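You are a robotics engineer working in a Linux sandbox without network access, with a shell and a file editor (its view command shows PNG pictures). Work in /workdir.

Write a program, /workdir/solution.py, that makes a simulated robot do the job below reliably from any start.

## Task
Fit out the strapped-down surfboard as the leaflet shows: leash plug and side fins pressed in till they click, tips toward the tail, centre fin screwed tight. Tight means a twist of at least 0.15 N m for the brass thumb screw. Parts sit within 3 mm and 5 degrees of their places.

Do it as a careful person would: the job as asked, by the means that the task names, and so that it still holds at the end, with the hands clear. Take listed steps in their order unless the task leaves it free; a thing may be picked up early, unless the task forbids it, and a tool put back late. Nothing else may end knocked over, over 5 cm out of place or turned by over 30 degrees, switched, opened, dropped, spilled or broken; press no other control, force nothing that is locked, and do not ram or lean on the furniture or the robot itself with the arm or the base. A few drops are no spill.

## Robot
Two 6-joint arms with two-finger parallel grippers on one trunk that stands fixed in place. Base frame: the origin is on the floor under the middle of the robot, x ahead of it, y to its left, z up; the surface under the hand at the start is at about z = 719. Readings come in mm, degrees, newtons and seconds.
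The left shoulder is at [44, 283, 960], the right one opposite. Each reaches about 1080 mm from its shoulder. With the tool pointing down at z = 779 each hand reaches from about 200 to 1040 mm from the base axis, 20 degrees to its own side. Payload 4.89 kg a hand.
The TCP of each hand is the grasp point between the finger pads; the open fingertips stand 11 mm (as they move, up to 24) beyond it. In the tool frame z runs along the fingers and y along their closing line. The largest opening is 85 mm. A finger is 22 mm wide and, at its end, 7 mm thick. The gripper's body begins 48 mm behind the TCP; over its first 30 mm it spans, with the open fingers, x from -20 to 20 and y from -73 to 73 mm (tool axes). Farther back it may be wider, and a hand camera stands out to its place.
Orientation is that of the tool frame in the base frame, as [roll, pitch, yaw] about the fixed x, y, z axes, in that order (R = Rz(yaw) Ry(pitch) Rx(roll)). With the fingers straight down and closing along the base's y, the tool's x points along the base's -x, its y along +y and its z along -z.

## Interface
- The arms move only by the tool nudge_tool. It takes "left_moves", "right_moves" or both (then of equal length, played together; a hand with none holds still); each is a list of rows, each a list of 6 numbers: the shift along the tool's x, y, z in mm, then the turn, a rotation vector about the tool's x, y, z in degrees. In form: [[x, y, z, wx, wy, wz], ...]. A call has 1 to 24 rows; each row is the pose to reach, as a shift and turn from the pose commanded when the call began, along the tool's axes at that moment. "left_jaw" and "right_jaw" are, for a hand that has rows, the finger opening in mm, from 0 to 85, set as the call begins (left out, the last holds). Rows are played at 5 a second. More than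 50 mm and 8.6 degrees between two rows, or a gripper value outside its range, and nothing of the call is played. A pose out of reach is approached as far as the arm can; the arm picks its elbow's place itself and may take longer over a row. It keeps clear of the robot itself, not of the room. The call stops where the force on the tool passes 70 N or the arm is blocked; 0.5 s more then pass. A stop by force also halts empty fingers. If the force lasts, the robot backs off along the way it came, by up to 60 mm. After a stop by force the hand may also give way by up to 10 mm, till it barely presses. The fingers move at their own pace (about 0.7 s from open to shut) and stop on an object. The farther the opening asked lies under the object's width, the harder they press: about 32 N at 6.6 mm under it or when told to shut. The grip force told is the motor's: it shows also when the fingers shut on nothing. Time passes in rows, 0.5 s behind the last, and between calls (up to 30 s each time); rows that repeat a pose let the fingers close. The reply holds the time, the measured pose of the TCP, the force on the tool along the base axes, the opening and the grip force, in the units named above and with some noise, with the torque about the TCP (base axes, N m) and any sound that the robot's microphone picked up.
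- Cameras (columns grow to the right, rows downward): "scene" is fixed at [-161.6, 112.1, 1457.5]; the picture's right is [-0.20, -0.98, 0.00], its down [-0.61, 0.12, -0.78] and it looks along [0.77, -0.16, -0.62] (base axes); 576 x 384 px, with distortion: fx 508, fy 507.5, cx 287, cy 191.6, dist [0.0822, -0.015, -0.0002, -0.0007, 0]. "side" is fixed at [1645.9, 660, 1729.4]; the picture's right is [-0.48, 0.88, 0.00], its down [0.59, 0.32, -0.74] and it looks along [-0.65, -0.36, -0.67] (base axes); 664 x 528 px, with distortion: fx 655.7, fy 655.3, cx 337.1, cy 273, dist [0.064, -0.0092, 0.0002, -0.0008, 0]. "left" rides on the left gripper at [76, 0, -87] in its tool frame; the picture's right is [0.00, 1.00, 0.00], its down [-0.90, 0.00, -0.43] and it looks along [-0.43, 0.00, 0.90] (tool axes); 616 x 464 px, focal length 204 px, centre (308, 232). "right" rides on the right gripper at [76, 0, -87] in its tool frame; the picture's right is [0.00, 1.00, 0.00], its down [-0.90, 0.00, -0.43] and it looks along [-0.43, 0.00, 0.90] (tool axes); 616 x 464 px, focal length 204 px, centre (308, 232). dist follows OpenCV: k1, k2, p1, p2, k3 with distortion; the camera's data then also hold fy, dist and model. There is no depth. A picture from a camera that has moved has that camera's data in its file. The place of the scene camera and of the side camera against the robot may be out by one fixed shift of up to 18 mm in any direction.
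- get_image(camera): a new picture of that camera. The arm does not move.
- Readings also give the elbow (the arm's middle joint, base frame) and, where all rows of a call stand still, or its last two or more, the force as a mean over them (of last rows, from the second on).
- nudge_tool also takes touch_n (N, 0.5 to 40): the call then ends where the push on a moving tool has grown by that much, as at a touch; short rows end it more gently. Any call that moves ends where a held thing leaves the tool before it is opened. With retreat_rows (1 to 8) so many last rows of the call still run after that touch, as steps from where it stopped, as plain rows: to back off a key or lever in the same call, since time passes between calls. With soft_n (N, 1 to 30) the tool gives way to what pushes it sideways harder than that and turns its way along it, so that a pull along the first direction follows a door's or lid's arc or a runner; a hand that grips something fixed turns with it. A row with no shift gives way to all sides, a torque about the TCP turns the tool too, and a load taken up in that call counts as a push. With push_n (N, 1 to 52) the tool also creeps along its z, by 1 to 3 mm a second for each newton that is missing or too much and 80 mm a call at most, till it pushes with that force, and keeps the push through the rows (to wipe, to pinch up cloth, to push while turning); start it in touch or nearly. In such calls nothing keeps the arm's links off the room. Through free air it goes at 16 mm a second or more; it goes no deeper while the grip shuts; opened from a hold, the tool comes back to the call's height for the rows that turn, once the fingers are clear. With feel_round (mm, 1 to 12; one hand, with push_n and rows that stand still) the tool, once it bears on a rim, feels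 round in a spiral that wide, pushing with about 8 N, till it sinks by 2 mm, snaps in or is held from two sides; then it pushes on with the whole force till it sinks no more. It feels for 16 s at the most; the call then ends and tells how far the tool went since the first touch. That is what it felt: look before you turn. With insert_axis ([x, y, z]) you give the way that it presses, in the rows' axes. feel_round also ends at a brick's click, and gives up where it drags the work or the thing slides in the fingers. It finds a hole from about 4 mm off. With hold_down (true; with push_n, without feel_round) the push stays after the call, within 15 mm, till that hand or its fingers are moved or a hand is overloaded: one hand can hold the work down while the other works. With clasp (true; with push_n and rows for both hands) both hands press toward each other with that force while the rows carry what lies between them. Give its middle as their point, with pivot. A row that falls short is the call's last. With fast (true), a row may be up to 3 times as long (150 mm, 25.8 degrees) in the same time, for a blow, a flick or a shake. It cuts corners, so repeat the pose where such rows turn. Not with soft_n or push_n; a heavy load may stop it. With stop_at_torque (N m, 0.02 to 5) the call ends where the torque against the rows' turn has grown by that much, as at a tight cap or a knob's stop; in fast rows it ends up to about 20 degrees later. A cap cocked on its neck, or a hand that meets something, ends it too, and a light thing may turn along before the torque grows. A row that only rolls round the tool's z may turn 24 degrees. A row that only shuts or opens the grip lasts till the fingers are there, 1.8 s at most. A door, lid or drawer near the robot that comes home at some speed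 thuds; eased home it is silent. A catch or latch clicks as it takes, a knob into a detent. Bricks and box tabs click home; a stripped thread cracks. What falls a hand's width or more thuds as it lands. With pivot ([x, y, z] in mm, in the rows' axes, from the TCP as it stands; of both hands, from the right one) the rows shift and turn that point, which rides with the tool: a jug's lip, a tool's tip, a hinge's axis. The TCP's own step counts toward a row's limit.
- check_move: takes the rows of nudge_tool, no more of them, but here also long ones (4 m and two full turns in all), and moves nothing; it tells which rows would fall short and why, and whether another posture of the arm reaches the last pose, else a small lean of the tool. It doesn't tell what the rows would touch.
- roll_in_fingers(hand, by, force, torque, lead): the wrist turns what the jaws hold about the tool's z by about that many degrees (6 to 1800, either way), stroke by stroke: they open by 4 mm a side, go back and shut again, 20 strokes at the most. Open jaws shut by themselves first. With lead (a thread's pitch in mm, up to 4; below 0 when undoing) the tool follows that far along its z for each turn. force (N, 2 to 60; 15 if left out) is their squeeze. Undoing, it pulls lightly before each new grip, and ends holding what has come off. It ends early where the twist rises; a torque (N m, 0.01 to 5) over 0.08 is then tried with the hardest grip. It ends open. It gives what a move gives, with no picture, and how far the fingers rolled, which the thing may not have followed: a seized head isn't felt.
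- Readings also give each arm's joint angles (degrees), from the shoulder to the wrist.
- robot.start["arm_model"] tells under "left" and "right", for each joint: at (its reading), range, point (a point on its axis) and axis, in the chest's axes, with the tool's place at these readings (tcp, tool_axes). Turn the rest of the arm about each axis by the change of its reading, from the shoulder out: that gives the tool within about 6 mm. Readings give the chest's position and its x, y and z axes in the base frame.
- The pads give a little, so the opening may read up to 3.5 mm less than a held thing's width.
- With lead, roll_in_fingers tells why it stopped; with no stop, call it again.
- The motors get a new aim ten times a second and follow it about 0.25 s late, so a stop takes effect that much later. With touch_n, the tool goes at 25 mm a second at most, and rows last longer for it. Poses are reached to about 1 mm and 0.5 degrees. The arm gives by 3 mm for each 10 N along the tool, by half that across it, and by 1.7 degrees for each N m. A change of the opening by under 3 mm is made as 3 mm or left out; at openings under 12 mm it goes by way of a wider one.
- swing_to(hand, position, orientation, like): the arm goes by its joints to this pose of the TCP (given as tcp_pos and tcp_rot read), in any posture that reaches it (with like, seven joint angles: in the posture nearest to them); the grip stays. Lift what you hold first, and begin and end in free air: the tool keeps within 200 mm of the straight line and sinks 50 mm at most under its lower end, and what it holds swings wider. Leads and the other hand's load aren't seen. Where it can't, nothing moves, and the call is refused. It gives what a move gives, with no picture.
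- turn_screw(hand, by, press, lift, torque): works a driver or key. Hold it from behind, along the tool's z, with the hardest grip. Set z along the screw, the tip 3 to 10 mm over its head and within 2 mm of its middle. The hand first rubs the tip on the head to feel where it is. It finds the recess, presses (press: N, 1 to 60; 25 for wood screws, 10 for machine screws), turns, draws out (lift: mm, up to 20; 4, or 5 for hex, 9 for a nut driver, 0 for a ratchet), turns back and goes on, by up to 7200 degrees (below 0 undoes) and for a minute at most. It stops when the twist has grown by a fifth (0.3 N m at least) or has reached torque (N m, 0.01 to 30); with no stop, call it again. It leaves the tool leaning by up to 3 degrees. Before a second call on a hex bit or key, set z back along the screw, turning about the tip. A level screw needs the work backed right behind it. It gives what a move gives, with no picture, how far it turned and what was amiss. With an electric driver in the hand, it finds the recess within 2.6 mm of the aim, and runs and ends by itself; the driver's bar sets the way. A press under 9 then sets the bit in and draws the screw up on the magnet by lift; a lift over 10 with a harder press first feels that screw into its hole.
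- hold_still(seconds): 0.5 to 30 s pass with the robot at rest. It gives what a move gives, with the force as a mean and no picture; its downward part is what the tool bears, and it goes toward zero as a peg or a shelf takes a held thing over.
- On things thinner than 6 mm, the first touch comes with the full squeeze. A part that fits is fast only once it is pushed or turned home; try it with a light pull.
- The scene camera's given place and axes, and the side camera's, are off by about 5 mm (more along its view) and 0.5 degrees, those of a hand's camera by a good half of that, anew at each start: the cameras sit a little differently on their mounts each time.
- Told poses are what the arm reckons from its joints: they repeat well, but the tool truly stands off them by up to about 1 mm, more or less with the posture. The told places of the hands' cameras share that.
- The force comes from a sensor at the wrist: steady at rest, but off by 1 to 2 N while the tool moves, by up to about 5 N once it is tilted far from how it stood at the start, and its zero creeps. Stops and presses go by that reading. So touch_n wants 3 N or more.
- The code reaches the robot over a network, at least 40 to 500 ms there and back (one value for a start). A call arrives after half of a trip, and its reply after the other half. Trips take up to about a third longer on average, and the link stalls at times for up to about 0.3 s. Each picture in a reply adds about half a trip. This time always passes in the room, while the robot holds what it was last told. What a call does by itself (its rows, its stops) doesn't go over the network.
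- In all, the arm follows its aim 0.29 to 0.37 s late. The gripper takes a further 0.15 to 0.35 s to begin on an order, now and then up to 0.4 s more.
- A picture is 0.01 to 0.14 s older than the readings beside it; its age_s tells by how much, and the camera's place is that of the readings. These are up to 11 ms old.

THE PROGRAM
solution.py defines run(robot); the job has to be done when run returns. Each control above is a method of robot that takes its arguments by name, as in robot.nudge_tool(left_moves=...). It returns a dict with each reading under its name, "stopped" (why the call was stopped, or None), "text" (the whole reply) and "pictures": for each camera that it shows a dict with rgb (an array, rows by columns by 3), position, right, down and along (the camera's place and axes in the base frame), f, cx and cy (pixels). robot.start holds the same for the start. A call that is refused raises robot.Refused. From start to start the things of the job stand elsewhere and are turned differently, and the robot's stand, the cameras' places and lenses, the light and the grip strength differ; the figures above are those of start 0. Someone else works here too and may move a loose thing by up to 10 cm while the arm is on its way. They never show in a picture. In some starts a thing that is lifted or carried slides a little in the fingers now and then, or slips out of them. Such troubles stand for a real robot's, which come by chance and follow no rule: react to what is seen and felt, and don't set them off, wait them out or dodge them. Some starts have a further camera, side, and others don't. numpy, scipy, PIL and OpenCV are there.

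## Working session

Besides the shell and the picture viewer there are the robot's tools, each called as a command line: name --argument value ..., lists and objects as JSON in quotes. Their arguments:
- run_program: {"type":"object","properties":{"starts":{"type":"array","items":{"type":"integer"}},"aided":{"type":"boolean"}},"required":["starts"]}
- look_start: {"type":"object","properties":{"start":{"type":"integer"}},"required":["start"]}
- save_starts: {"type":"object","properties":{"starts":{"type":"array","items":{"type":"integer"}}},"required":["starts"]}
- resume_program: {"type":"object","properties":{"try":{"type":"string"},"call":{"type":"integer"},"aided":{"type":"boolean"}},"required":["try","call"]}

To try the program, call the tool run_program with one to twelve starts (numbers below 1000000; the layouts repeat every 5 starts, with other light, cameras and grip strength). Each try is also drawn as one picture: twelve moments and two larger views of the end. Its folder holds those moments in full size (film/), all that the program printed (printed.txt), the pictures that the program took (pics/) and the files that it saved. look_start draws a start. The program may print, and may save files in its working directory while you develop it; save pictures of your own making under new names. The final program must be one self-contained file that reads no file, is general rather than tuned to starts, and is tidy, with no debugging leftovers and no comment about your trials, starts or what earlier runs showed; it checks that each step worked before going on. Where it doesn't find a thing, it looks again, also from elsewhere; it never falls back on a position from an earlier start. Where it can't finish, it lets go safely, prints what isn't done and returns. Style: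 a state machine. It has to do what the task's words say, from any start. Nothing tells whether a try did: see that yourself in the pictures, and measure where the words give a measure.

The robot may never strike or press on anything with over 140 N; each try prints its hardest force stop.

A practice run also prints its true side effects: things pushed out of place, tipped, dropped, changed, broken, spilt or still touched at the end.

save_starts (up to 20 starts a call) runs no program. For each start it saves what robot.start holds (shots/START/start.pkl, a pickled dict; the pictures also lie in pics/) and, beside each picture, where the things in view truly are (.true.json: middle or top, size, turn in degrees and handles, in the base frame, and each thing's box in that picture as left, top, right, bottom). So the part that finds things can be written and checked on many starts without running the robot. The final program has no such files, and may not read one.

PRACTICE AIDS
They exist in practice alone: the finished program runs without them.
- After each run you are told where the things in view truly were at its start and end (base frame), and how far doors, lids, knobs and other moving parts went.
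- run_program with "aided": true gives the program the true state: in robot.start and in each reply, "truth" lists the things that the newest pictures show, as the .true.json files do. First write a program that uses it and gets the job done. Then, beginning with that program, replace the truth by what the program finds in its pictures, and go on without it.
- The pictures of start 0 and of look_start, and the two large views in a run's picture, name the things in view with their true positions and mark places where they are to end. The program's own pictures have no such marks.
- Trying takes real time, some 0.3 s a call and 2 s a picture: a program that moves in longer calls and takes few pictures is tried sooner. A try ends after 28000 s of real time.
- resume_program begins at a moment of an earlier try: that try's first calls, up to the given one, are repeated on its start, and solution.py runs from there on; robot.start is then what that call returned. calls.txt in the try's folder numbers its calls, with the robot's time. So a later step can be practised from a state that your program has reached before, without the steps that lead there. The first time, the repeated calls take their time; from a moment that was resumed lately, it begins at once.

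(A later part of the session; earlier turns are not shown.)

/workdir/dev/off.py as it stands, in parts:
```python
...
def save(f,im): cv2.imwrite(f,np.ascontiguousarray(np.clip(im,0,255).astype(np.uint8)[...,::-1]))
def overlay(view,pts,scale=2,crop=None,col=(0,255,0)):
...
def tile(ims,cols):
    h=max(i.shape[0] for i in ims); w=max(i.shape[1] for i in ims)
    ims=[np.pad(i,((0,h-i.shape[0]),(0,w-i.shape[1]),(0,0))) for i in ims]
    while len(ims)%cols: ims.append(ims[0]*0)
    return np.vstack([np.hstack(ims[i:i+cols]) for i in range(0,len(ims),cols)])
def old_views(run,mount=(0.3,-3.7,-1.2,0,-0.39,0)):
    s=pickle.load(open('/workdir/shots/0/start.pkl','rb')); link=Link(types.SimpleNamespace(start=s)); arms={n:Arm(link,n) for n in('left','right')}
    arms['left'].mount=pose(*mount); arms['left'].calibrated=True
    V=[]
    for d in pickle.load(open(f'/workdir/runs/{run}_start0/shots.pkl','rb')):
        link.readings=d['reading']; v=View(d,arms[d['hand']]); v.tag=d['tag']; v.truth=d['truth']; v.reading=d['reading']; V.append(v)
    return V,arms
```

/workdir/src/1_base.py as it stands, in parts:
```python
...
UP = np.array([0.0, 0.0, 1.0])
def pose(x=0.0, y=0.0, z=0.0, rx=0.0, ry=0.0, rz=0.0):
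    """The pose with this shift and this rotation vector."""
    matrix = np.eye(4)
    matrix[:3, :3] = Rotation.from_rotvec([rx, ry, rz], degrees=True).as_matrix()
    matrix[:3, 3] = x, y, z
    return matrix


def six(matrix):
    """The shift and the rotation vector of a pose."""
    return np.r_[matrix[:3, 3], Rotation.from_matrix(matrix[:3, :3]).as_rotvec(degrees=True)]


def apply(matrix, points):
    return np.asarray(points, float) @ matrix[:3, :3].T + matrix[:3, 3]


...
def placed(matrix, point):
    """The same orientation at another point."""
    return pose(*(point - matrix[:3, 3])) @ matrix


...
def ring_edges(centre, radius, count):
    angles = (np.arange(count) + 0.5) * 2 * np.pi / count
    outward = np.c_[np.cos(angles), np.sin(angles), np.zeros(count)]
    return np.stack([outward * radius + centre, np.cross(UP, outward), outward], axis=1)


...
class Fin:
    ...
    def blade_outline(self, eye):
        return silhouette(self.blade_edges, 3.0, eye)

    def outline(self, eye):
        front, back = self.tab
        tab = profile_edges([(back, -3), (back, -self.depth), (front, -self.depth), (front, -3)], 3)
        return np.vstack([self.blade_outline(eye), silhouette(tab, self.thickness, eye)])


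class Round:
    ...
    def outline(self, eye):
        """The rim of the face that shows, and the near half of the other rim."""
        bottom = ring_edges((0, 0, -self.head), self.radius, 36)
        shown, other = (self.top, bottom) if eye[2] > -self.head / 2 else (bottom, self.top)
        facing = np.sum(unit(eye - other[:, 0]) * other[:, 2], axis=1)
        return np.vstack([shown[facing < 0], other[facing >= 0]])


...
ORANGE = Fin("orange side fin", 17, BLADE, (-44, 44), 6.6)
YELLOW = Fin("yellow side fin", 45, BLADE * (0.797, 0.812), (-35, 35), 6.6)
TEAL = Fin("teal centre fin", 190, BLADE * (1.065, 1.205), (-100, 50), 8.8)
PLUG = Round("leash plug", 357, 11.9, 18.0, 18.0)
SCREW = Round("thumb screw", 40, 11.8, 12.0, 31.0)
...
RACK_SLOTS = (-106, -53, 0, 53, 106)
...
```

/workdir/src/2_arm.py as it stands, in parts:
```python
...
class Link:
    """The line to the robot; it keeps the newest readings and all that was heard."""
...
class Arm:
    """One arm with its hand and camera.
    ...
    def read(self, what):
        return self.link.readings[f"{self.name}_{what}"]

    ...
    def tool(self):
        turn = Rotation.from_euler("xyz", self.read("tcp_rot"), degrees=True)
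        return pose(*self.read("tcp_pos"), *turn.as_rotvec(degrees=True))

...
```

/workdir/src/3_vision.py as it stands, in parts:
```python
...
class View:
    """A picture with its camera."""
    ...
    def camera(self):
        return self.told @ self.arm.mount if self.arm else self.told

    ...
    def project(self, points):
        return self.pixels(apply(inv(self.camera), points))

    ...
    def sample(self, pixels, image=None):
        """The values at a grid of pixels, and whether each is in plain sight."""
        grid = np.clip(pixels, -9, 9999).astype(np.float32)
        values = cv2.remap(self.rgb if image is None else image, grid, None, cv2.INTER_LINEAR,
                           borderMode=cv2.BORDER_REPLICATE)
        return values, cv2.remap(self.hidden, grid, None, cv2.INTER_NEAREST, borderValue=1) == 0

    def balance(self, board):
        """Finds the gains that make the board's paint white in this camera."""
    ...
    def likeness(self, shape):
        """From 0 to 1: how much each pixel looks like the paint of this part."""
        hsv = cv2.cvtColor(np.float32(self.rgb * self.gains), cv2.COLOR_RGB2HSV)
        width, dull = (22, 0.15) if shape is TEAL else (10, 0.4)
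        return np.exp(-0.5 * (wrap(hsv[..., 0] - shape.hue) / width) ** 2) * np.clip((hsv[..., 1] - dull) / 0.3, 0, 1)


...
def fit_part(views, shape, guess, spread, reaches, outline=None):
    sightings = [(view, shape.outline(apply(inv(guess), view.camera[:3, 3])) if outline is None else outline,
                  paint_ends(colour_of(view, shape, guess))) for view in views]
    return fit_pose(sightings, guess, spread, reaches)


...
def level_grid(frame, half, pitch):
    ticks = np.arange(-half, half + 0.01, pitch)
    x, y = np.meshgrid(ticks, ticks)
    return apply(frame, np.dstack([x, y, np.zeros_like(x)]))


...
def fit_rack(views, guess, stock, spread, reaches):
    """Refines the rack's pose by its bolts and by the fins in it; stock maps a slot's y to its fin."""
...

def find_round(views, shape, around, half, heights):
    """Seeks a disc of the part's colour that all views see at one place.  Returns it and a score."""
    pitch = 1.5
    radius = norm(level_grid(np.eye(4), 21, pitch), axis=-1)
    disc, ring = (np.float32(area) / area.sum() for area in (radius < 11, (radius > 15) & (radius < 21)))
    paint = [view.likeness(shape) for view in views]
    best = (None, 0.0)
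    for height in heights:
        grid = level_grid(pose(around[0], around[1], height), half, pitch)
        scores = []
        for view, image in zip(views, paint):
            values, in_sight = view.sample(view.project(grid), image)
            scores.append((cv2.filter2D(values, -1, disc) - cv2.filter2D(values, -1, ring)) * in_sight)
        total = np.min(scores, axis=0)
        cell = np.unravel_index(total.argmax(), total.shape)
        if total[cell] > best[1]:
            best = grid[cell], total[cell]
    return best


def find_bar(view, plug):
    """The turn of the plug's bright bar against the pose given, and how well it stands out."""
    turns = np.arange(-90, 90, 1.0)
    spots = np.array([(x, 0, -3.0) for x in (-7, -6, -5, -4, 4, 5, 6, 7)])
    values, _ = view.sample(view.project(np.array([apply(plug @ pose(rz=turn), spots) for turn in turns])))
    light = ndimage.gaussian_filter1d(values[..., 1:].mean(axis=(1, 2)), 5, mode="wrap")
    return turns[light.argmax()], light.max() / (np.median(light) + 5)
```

run_program --starts '[0,2,3,4]' --aided true

```text
start 0: the program ran to its end; ended at 140 s after 66 calls; force stops 0; side effects: none; picture: runs/008_start0/film.png
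truly, at the start (base frame, mm): teal centre fin middle [439.0, -121.0, 798.0], turned -129.0 degrees; orange side fin middle [386.0, -103.0, 787.0], turned -129.0 degrees; orange side fin middle [510.0, -203.0, 787.0], turned -129.0 degrees; yellow side fin middle [346.0, -68.0, 776.0], turned -129.0 degrees; yellow side fin middle [470.0, -168.0, 776.0], turned -129.0 degrees; brass thumb screw middle [415.0, 11.0, 741.0], turned -129.0 degrees; red leash plug middle [465.0, -30.0, 746.0], turned -133.0 degrees; leaflet middle [791.0, -195.0, 852.0], turned -130.0 degrees
truly, at the end (base frame, mm): teal centre fin middle [439.0, -121.0, 798.0], turned -129.0 degrees; orange side fin middle [386.0, -103.0, 787.0], turned -129.0 degrees; orange side fin middle [510.0, -203.0, 787.0], turned -129.0 degrees; yellow side fin middle [346.0, -68.0, 776.0], turned -129.0 degrees; yellow side fin middle [470.0, -168.0, 776.0], turned -129.0 degrees; brass thumb screw middle [415.0, 11.0, 741.0], turned -129.0 degrees; red leash plug middle [465.0, -30.0, 746.0], turned -133.0 degrees
== #0 t=0 survey
== #0 t=0 calibrate
left [ 0.14 -4.77  0.49  0.03 -0.44 -0.04  4.59  1.2  -2.39  0.01  0.02 -0.16] 0.9891745602165088 1462 [ 710.75  105.79  809.36    0.02   -0.   -128.78]
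right [ 1.48  1.24 -2.34 -0.16  0.15  0.14  0.5  -2.76  2.29  0.11  0.02 -0.07] 0.9758828596037898 1133 [ 710.17  106.31  810.15    0.08   -0.11 -128.58]
== #34 t=75 study_rack
right rack 0.5862664 [5.11 1.54 0.16 0.   0.   0.02] 0.8318042813455657 544 [355.36 -69.64 -71.3    0.     0.     0.02]
leash plug 0.18249644 0.6944444444444444 [464.28 -29.58 756.48]
leash plug 0.9444444444444444 [464.6  -29.57 756.43] (np.float64(-5.0), np.float32(4.9779186))
thumb screw 0.2716483 0.2777777777777778 [371.98 -41.47 755.2 ]
thumb screw 0.1388888888888889 [374.42 -43.85 755.2 ] (np.float64(-86.0), np.float32(1.0316824))
left rack 0.69016194 [ 3.03 -0.28 -0.75  0.    0.   -0.2 ] 0.827433628318584 561 [355.39 -69.92 -72.22   0.     0.    -0.2 ]
leash plug 0.32440773 0.7129629629629629 [464.52 -29.54 755.96]
leash plug 0.9722222222222222 [465.05 -29.55 755.91] (np.float64(-5.0), np.float32(6.1744323))
thumb screw 0.312503 0.25 [370.49 -38.74 754.54]
thumb screw 0.1388888888888889 [371.47 -40.11 754.54] (np.float64(3.0), np.float32(1.5478228))

start 2: the program ran to its end; ended at 101 s after 48 calls; force stops 0; side effects: none; picture: runs/008_start2/film.png
truly, at the start (base frame, mm): teal centre fin middle [708.0, -456.0, 804.0], turned -99.0 degrees; orange side fin middle [653.0, -467.0, 793.0], turned -99.0 degrees; orange side fin middle [810.0, -492.0, 793.0], turned -99.0 degrees; yellow side fin middle [601.0, -457.0, 782.0], turned -99.0 degrees; yellow side fin middle [758.0, -481.0, 782.0], turned -99.0 degrees; brass thumb screw middle [621.0, -354.0, 746.0], turned -99.0 degrees; red leash plug middle [678.0, -368.0, 752.0], turned -101.0 degrees
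truly, at the end (base frame, mm): teal centre fin middle [708.0, -456.0, 804.0], turned -99.0 degrees; orange side fin middle [653.0, -467.0, 793.0], turned -99.0 degrees; orange side fin middle [810.0, -492.0, 793.0], turned -99.0 degrees; yellow side fin middle [601.0, -457.0, 782.0], turned -99.0 degrees; yellow side fin middle [758.0, -481.0, 782.0], turned -99.0 degrees; brass thumb screw middle [621.0, -354.0, 746.0], turned -99.0 degrees; red leash plug middle [678.0, -368.0, 752.0], turned -101.0 degrees
== #0 t=0 survey
== #0 t=0 calibrate
left [ 2.27 -1.8  -1.48  0.05 -0.13  0.25  0.48 -3.93  0.41 -0.01 -0.02 -0.27] 0.9888304862023654 1505 [ 829.04 -123.96  815.84   -0.02   -0.    -99.17]
right [ 0.39  0.4  -5.03 -0.04  0.17  0.    1.18 -1.45  4.77  0.02 -0.08  0.05] 0.9932614555256065 1474 [ 829.82 -124.97  815.34   -0.05   -0.08  -98.92]
== #34 t=74 study_rack
right rack 0.68391335 [ 4.37 -0.19  0.08 -0.    0.   -0.06] 0.8423988842398884 604 [355.54 -68.98 -72.14  -0.     0.    -0.06]
leash plug 0.16250174 0.6851851851851852 [ 677.47 -368.66  762.01]
leash plug 0.8611111111111112 [ 678.06 -368.44  761.96] (np.float64(-3.0), np.float32(4.668163))
thumb screw 0.23395348 0.14814814814814814 [ 610.77 -425.44  761.58]
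thumb screw 0.0 [ 610.77 -425.44  761.58] (np.float64(-47.0), np.float32(0.9289039))

start 3: the program ran to its end; ended at 102 s after 46 calls; force stops 0; side effects: none; picture: runs/008_start3/film.png
truly, at the start (base frame, mm): teal centre fin middle [665.0, -516.0, 801.0], turned -104.0 degrees; orange side fin middle [608.0, -522.0, 790.0], turned -104.0 degrees; orange side fin middle [763.0, -560.0, 790.0], turned -104.0 degrees; yellow side fin middle [557.0, -507.0, 779.0], turned -104.0 degrees; yellow side fin middle [712.0, -545.0, 779.0], turned -104.0 degrees; brass thumb screw middle [586.0, -406.0, 743.0], turned -104.0 degrees; red leash plug middle [645.0, -427.0, 749.0], turned -110.0 degrees
truly, at the end (base frame, mm): teal centre fin middle [665.0, -516.0, 801.0], turned -104.0 degrees; orange side fin middle [608.0, -522.0, 790.0], turned -104.0 degrees; orange side fin middle [763.0, -560.0, 790.0], turned -104.0 degrees; yellow side fin middle [557.0, -507.0, 779.0], turned -104.0 degrees; yellow side fin middle [712.0, -545.0, 779.0], turned -104.0 degrees; brass thumb screw middle [586.0, -406.0, 743.0], turned -104.0 degrees; red leash plug middle [645.0, -427.0, 749.0], turned -110.0 degrees
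== #0 t=0 survey
== #0 t=0 calibrate
left [-0.77 -1.52  1.2   0.3  -0.17 -0.2   2.63  0.01 -2.42  0.05 -0.02  0.15] 0.9804511278195489 1304 [ 815.12 -196.43  811.77    0.02   -0.06 -103.61]
right [ 1.52  0.99 -6.7   0.2   0.31  0.34  2.5  -4.06  5.78 -0.13  0.03 -0.12] 0.9929169349645847 1542 [ 814.44 -195.9   810.57   -0.06    0.14 -103.94]
== #34 t=78 study_rack
right rack 0.6664015 [ 6.69 -1.17  0.53  0.    0.    0.02] 0.826580226904376 510 [355.54 -68.39 -71.13   0.     0.     0.02]
leash plug 0.24160805 0.7592592592592593 [ 645.05 -426.88  758.38]
leash plug 0.9722222222222222 [ 645.37 -426.26  758.33] (np.float64(-6.0), np.float32(5.6884084))
thumb screw 0.2799409 0.1388888888888889 [ 569.26 -472.98  756.85]
thumb screw 0.05555555555555555 [ 570.16 -472.87  756.85] (np.float64(-70.0), np.float32(0.9439321))
the right arm fell short by 17 mm
the right arm fell short by 99 mm

start 4: the program ran to its end; ended at 113 s after 42 calls; force stops 0; side effects: none; picture: runs/008_start4/film.png
truly, at the start (base frame, mm): teal centre fin middle [462.0, -69.0, 797.0], turned -121.0 degrees; orange side fin middle [406.0, -59.0, 786.0], turned -121.0 degrees; orange side fin middle [543.0, -140.0, 786.0], turned -121.0 degrees; yellow side fin middle [362.0, -30.0, 775.0], turned -121.0 degrees; yellow side fin middle [498.0, -111.0, 775.0], turned -121.0 degrees; brass thumb screw middle [419.0, 59.0, 739.0], turned -121.0 degrees; red leash plug middle [456.0, 25.0, 745.0], turned -123.0 degrees; leaflet middle [903.0, -42.0, 851.0], turned -106.0 degrees
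truly, at the end (base frame, mm): teal centre fin middle [462.0, -69.0, 797.0], turned -121.0 degrees; orange side fin middle [406.0, -59.0, 786.0], turned -121.0 degrees; orange side fin middle [543.0, -140.0, 786.0], turned -121.0 degrees; yellow side fin middle [362.0, -30.0, 775.0], turned -121.0 degrees; yellow side fin middle [498.0, -111.0, 775.0], turned -121.0 degrees; brass thumb screw middle [419.0, 59.0, 739.0], turned -121.0 degrees; red leash plug middle [456.0, 25.0, 745.0], turned -123.0 degrees; leaflet middle [903.0, -42.0, 851.0], turned -106.0 degrees
== #0 t=0 survey
== #0 t=0 calibrate
left [-3.4   0.32 -5.52 -0.01  0.33  0.43  2.49  0.63  4.48 -0.    0.11 -0.23] 0.9953886693017128 1511 [ 698.21  193.78  807.96    0.11    0.07 -120.83]
right [-1.37 -2.13  2.32 -0.06 -0.39 -0.13 -0.73  3.27 -1.45  0.05  0.05 -0.03] 0.9694835680751174 826 [ 697.88  194.53  808.02    0.08   -0.02 -120.5 ]
== #33 t=90 study_rack
right rack 0.6871636 [ 3.85  1.74  0.46  0.   -0.    0.05] 0.8524844720496895 549 [355.53 -69.72 -70.89   0.    -0.     0.05]
leash plug 0.30752015 0.6388888888888888 [456.2  25.  755.2]
leash plug 1.0 [456.64  25.42 755.14] (np.float64(-3.0), np.float32(5.5365224))
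thumb screw 0.2511134 0.1111111111111111 [436.46 -49.17 754.35]
Traceback (most recent call last):
  File "solution.py", line 964, in run
    _run(rec)
    ~~~~^^^^^
  File "solution.py", line 917, in run
    Job(robot).run()
    ~~~~~~~~~~~~~~^^
  File "solution.py", line 831, in run
    state = getattr(self, state.name.lower())()
  File "solution.py", line 956, in g
    return f(self)
  File "solution.py", line 903, in study_rack
    self.travel(arm, found.pose @ pose(z=50) @ DOWN, jaw=38)
    ~~~~~~~~~~~^^^^^^^^^^^^^^^^^^^^^^^^^^^^^^^^^^^^^^^^^^^^^
  File "solution.py", line 834, in travel
    arm.glide(*self.bench.route(arm, goal, max(arm.opening, jaw or 0)), jaw=jaw)
               ~~~~~~~~~~~~~~~~^^^^^^^^^^^^^^^^^^^^^^^^^^^^^^^^^^^^^^^
  File "solution.py", line 787, in route
    raise Trouble(f"there is no clear way for the {arm.name} arm")
<run_path>.Trouble: there is no clear way for the right arm
```

```bash
cd /workdir && cat >> dev/off.py <<'E'
def load(run):
    log=pickle.load(open(glob.glob(f'/workdir/runs/{run}/log.pkl')[0],'rb'))
    for n,kw,r,st in log:
        if isinstance(r,dict):
            for p in r['pictures'].values(): p['rgb']=cv2.imdecode(np.frombuffer(p['rgb'],np.uint8),1)
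    return log
class End(BaseException): pass
class Replay:
    class Refused(Exception): pass
    def __init__(s,log,upto=None): s.log=log; s.start=log[0][2]; s.n=0; s.upto=upto or len(log)-1
    def __getattr__(s,name):
        def f(**kw):
            s.n+=1
            if s.n>s.upto or s.log[s.n][0]!=name: raise End(s.n)
            if isinstance(s.log[s.n][2],str): raise s.Refused(s.log[s.n][2])
            return s.log[s.n][2]
        return f
def views_of(run):
    """all views of a run, with the mounts that it printed"""
    import re
    log=load(run); link=Link(types.SimpleNamespace(start=log[0][2])); arms={n:Arm(link,n) for n in('left','right')}; V={}; boards={}
    for l in open(f'/workdir/runs/{run}/printed.txt'):
        m=re.match(r'(left|right) \[(.*?)\].*\[(.*?)\]',l)
        if m: a=arms[m[1]]; a.mount=pose(*map(float,m[2].split()[:6])); a.calibrated=True; boards[m[1]]=pose(*map(float,m[3].split()))
    k={'left':0,'right':0}
    for i,(n,kw,r,st) in enumerate(log):
        if isinstance(r,str): continue
        if 'left_tcp_pos' in r: link.readings=r
        if n=='get_image':
            c=kw['camera']; v=View(r['pictures'][c],arms.get(c)); v.state=st; v.truth=r.get('truth'); v.name=c; v.n=i; V[i]=v
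            if c in k:
                k[c]+=1
                if k[c]==2 and c in boards: v.balance(boards[c]); arms[c].gains=v.gains
    return V,boards,log
E
cat > dev/t2.py <<'E'
exec(open('/workdir/dev/off.py').read())
ims=[]
for s in (0,2,3,4):
    V,B,log=views_of(f'008_start{s}')
    vs=[v for v in V.values() if v.state=='study_rack']
    print([v.n for v in vs],vs[0].gains)
    v=vs[0]; ims+=[v.rgb[40:340,100:500],np.dstack([v.likeness(SCREW)*255]*3)[40:340,100:500]]
    if s==3:
        for n,kw,r,st in log[-3:]: print(r['text'] if n!='get_image' else '')
save('pics/a.png',tile(ims,4))
E
python3 dev/t2.py
```

```text
[37, 39, 41, 43, 45, 47, 49, 54, 56, 58, 60, 62, 64, 66] [0.97 1.   1.04]
[36, 38, 40, 42, 44, 46, 48] [1.04 0.96 1.01]
[36, 38, 40, 42, 44] [1.06 0.97 0.98]

t: 101.0
left_tcp_pos: [450.4, 600.3, 1099.3]
left_tcp_rot: [179.9, -0.1, -137.1]
left_wrist_force: [0.2, 0.1, 0.2]
left_wrist_torque: [0.0, 0.06, 0.01]
left_grip_width: 85.2
left_gripper_force: 0.0
left_joint angles: [-42.9, -11.0, 0.0, 106.2, 95.1, 90.1, 0.0]
left_elbow: [5.9, 360.0, 1377.1]
right_tcp_pos: [477.9, -474.5, 840.4]
right_tcp_rot: [171.6, 47.5, 147.1]
right_wrist_force: [0.2, 0.1, 1.3]
right_wrist_torque: [0.11, 0.11, 0.1]
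right_grip_width: 84.8
right_gripper_force: 0.0
right_joint angles: [-29.7, 35.3, 0.0, 159.7, 242.7, 83.9, 2.1]
right_elbow: [276.9, -535.9, 1306.9]
right hand out of reach, approached as far as the arm can: row 15 (row 15: the arm would meet the robot's body; short by 9.0 mm and 9.0 degrees)
right joints allow a turn about the tool's z of: [170.0, -170.0]
chest position: [0.0, 0.2, 959.9]
chest axes: [[1.0, 0.0, 0.0], [0.0, 1.0, -0.0001], [0.0, 0.0001, 1.0]]
t: 102.0
left_tcp_pos: [450.3, 600.4, 1099.3]
left_tcp_rot: [179.9, -0.2, -137.1]
left_wrist_force: [0.1, -0.2, 0.1]
left_wrist_torque: [0.04, 0.04, 0.01]
left_grip_width: 85.2
left_gripper_force: 0.1
left_joint angles: [-42.9, -11.0, 0.0, 106.2, 95.1, 90.1, 0.0]
left_elbow: [5.9, 360.0, 1377.1]
right_tcp_pos: [477.4, -474.3, 845.7]
right_tcp_rot: [171.6, 47.4, 147.1]
right_wrist_force: [0.5, 0.3, 1.3]
right_wrist_torque: [0.09, 0.13, 0.07]
right_grip_width: 84.8
right_gripper_force: 0.0
right_joint angles: [-29.6, 33.4, 0.0, 159.8, 240.9, 84.0, 2.2]
right_elbow: [266.9, -530.0, 1315.0]
right hand out of reach, approached as far as the arm can: row 1 (row 1: the arm would meet the robot's body; short by 24.0 mm and 0.0 degrees)
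right joints allow a turn about the tool's z of: [170.0, -170.0]
chest position: [0.0, 0.2, 959.9]
chest axes: [[1.0, 0.0, 0.0], [0.0, 1.0, 0.0], [0.0, 0.0, 1.0]]
[36, 38, 40, 42] [0.98 1.02 1.  ]
```

View /workdir/pics/a.png

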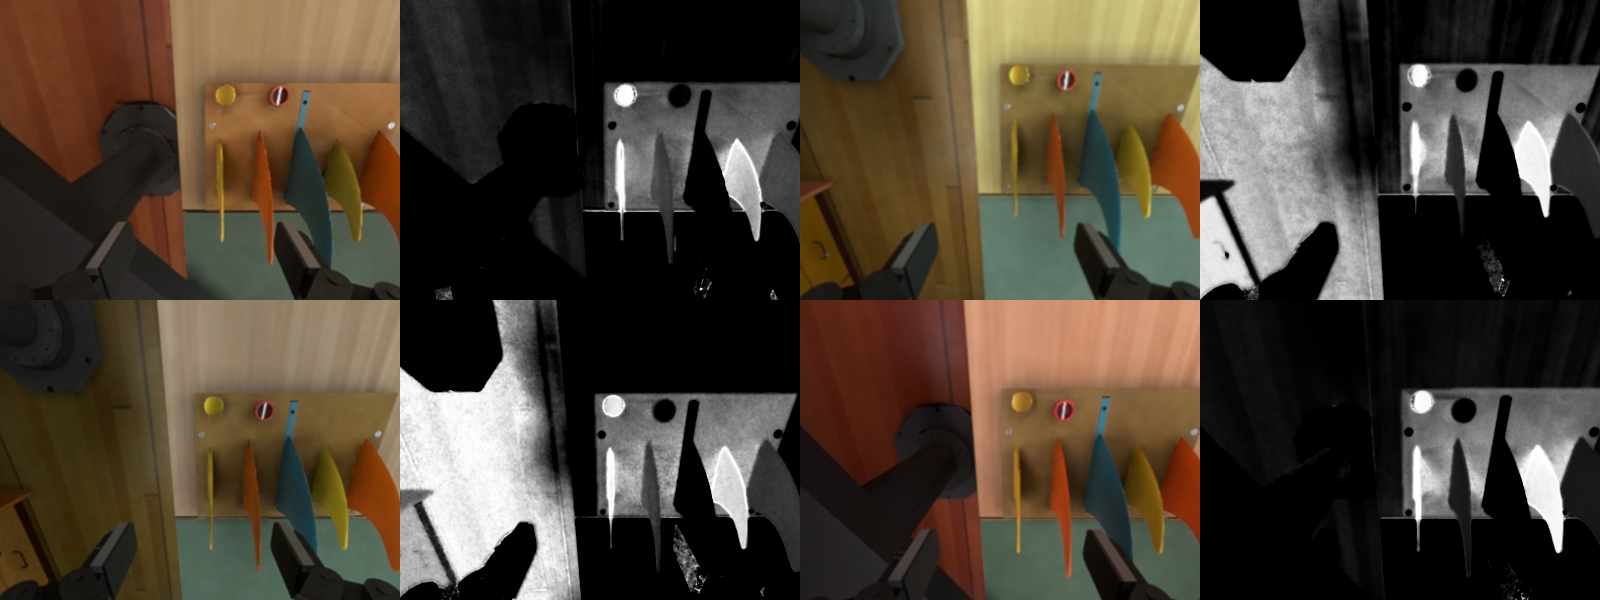

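```bash
cd /workdir && python3 - <<'E'
s=open('/workdir/src/3_vision.py').read()
a=s.index('def find_round'); b=s.index('def find_bar')
s=s[:a]+'''def round_spots(views, shape, around, half):
    """Points on the level of a pose where the views see a patch of this round part's colour and size."""
    pitch = 2.0
    radius = norm(level_grid(np.eye(4), 24, pitch), axis=-1)
    disc, ring = (np.float32(area / area.sum()) for area in (radius < 12, (radius > 16) & (radius < 24)))
    grid = level_grid(around, half, pitch)
    scores = []
    for view in views:
        values, in_sight = view.sample(view.project(grid), view.likeness(shape))
        scores.append(cv2.filter2D(values, -1, disc - ring) * in_sight)
    total = np.mean(scores, axis=0) - 0.5 * np.std(scores, axis=0)
    peaks = (total == ndimage.maximum_filter(total, 13)) & (total > 0.03)
    return grid[peaks][np.argsort(-total[peaks])][:8]


'''+s[b:]
open('/workdir/src/3_vision.py','w').write(s)
E
cat > dev/t2.py <<'E'
exec(open('/workdir/dev/off.py').read())
ims=[];im2=[]
stock=dict(zip(RACK_SLOTS,(YELLOW,ORANGE,TEAL,YELLOW,ORANGE)))
for s,o in ((0,0),(0,7),(2,0),(3,0),(4,0)):
    V,B,log=views_of(f'008_start{s}')
    vs=[v for v in V.values() if v.state=='study_rack'][o:o+7]
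    K=fit_rack(vs[:3],B[vs[0].name]@pose(355.5,-69,-71.7),stock,(6,6,1,0,0,2),(7,4,2)).pose
    for shape in (PLUG,SCREW):
        out=[]
        for p in round_spots(vs[:3],shape,K@pose(z=15),220):
            f=fit_part(vs[:3],shape,placed(K,p+UP*2.5),(4,4,1,0,0,0),(5,3,2)); out.append((f.share,f))
            print(s,shape.name,six(inv(K)@f.pose)[:3],round(f.share,2))
        f=max(out,key=lambda o:o[0])[1]
        im2+=[overlay(v,apply(f.pose,shape.outline(apply(inv(f.pose),v.camera[:3,3]))[:,0]),4,20) for v in vs[:3]]
    if len(vs)==7:
        v=vs[5]
        pts=np.vstack([apply(K@pose(y=y),fin.blade_outline(apply(inv(K@pose(y=y)),v.camera[:3,3]))[:,0]) for y,fin in list(stock.items())[:3]])
        ims.append(overlay(v,pts,2,130))
save('pics/a.png',tile(ims,3));save('pics/b.png',tile(im2,6))
E
python3 dev/t2.py
```

```text
0 leash plug [-95.76 -37.93  17.84] 0.68
0 thumb screw [-26.42 -99.28  17.08] 0.27
0 thumb screw [ -97.   -101.76   17.13] 0.57
0 thumb screw [  13.36 -113.88   17.76] 0.28
0 thumb screw [17.26 59.33 17.38] 0.19
0 thumb screw [-29.97  54.42  18.49] 0.19
0 thumb screw [-98.13 -63.97  17.15] 0.31
0 thumb screw [47.1  90.31 17.96] 0.35
0 thumb screw [-98.29 101.08  17.33] 0.25
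0 leash plug [-95.81 -37.84  18.27] 0.69
0 leash plug [ 136.6  -200.18   17.41] 0.18
0 thumb screw [ -96.82 -101.96   18.11] 0.55
0 thumb screw [-27.27 -98.12  17.76] 0.23
0 thumb screw [-20.81  50.43  17.67] 0.18
0 thumb screw [ 6.41 53.14 17.82] 0.22
0 thumb screw [   0.39 -111.66   15.59] 0.25
0 thumb screw [46.86 91.14 17.58] 0.34
0 thumb screw [-98.49 102.67  17.02] 0.21
0 thumb screw [-98.26 -64.91  17.23] 0.26
2 leash plug [-91.19 -43.85  18.42] 0.67
2 thumb screw [ -24.43 -100.86   18.06] 0.14
2 thumb screw [-97.39 -91.58  17.41] 0.19
2 thumb screw [  25.37 -113.01   17.78] 0.23
2 thumb screw [54.73 90.77 18.47] 0.3
2 thumb screw [-31.24  52.93  18.09] 0.18
2 thumb screw [25.73 60.38 18.5 ] 0.21
2 thumb screw [-97.62 -22.02  17.6 ] 0.3
2 thumb screw [-54.84 -15.94  16.73] 0.18
3 leash plug [-90.56 -40.15  18.54] 0.67
3 thumb screw [-27.25 -98.05  17.57] 0.19
3 thumb screw [ -96.85 -101.79   18.11] 0.52
3 thumb screw [   3.66 -113.03   14.92] 0.3
3 thumb screw [24.27 55.33 17.93] 0.31
3 thumb screw [-98.85 102.55  17.06] 0.22
3 thumb screw [-31.75  55.18  18.79] 0.15
3 thumb screw [-54.34 -15.72  16.89] 0.15
3 thumb screw [-13.73 -28.88  16.57] 0.12
4 leash plug [-86.22 -53.87  17.23] 0.59
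4 leash plug [-24.85 -56.55  16.74] 0.17
4 leash plug [-34.01 102.63  17.39] 0.1
4 thumb screw [-25.89 -99.39  17.97] 0.19
4 thumb screw [-14.47 -35.83  16.98] 0.2
4 thumb screw [  25.19 -113.65   17.42] 0.24
4 thumb screw [ -97.17 -101.87   17.8 ] 0.4
4 thumb screw [-31.75  53.46  17.98] 0.21
4 thumb screw [ 4.94 84.67 17.62] 0.07
4 thumb screw [24.56 57.42 18.15] 0.19
4 thumb screw [52.53 92.09 17.57] 0.38
```

View /workdir/pics/a.png

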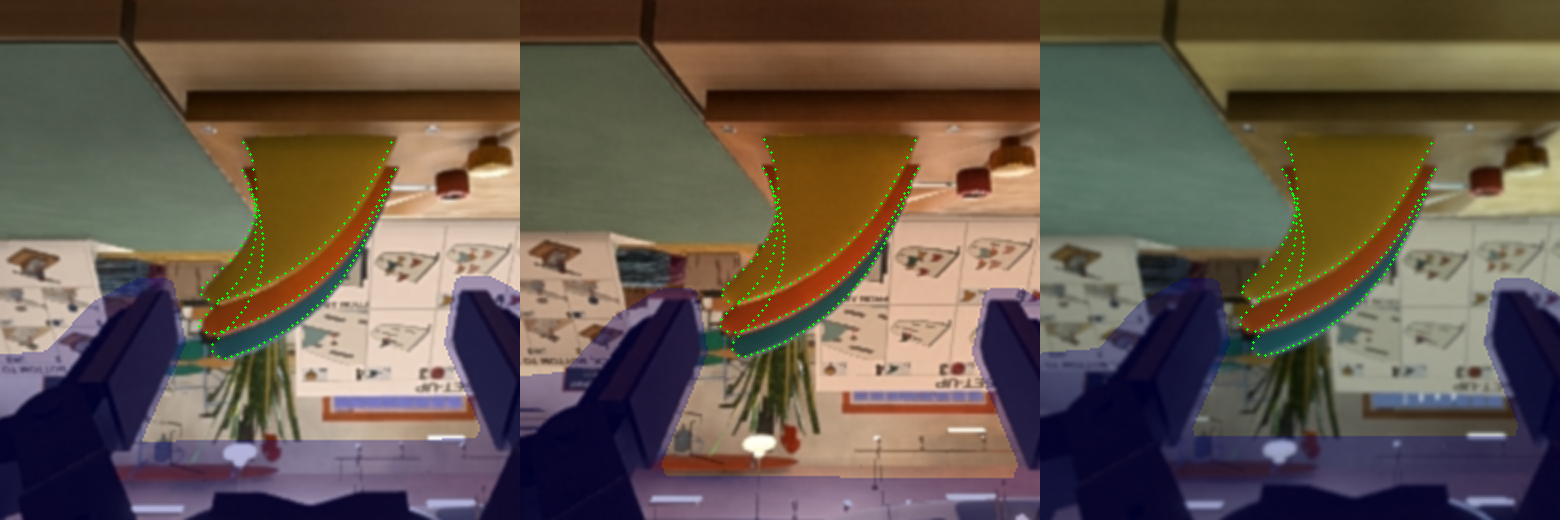

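View /workdir/pics/b.png

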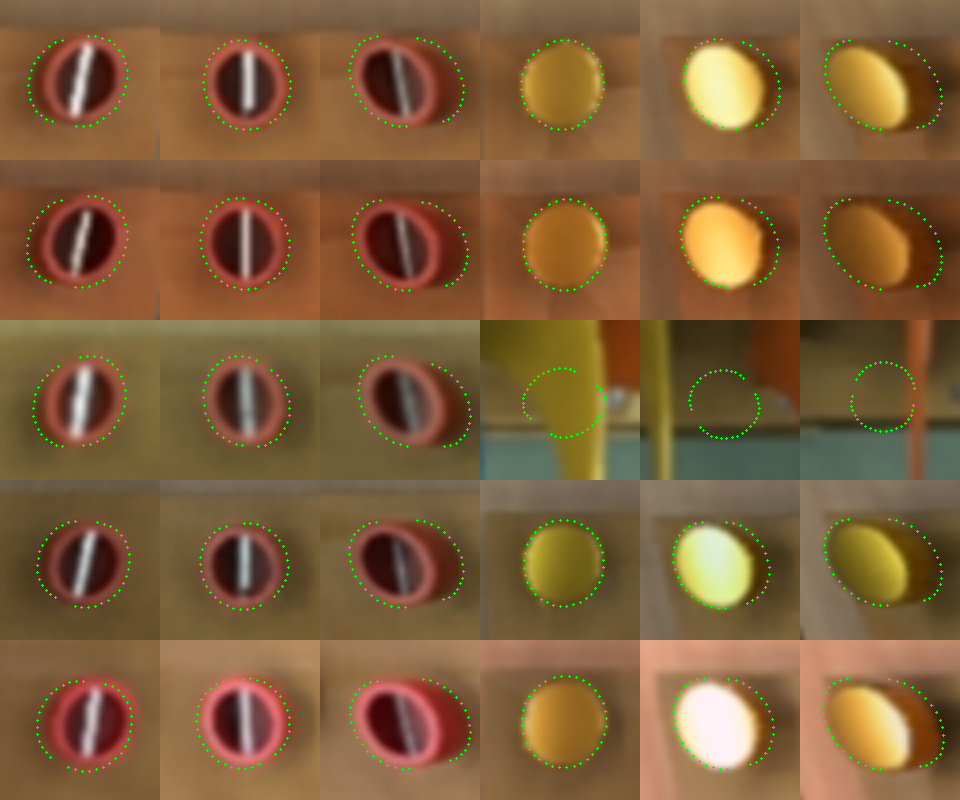

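```bash
cd /workdir && cat > dev/t3.py <<'E'
exec(open('/workdir/dev/off.py').read())
ims=[]
V,_=old_views('004'); W,_=old_views('006')
P=pose(465,-29.5,755.5); S=pose(414.6,11,756)
def show(v,p,R):
    ims.append(overlay(v,apply(p,np.vstack([ring_edges((0,0,z),r,12)[:,0] for r,z in R])),4,32))
for v in V[21:23]: show(v,P,[(8.5,0),(11.9,0)]); show(v,S,[(11.8,0)])
for v in W:
    print(v.tag,v.tool[:3,3])
show(W[0],P,[(8.5,0),(11.9,0)]); H=inv(W[0].tool)@P
show(W[1],W[1].tool@H,[(8.5,0)]);show(W[2],W[2].tool@H,[(8.5,0)])
k=[i for i,v in enumerate(W) if v.tag=='screw']; H=inv(W[k[0]].tool)@S
for i in k[:3]: show(W[i],W[i].tool@H,[(11.8,0)])
save('pics/a.png',tile(ims,5))
E
python3 dev/t3.py
```

```text
pre [466.  -24.7 770.1]
lift [465.9 -24.6 890. ]
over [710.5 106.5 846.7]
plug [709.8 106.5 870.9]
plug [709.6 106.1 961. ]
teal [ 426.2 -138.5  979. ]
teal [772.1 183.5 921.7]
teal [ 772.2  183.4 1010.9]
screw [415.3  16.8 769.4]
screw [ 412.4   19.8 1019.2]
screw [835.7 263.3 856.5]
screw [836.1 263.3 854.4]
screw [837.4 262.7 858.5]
screw [837.4 262.7 858.5]
screw [837.4 262.7 858.5]
screw [837.4 262.7 858.5]
end [ 837.2  262.9 1008.4]
```

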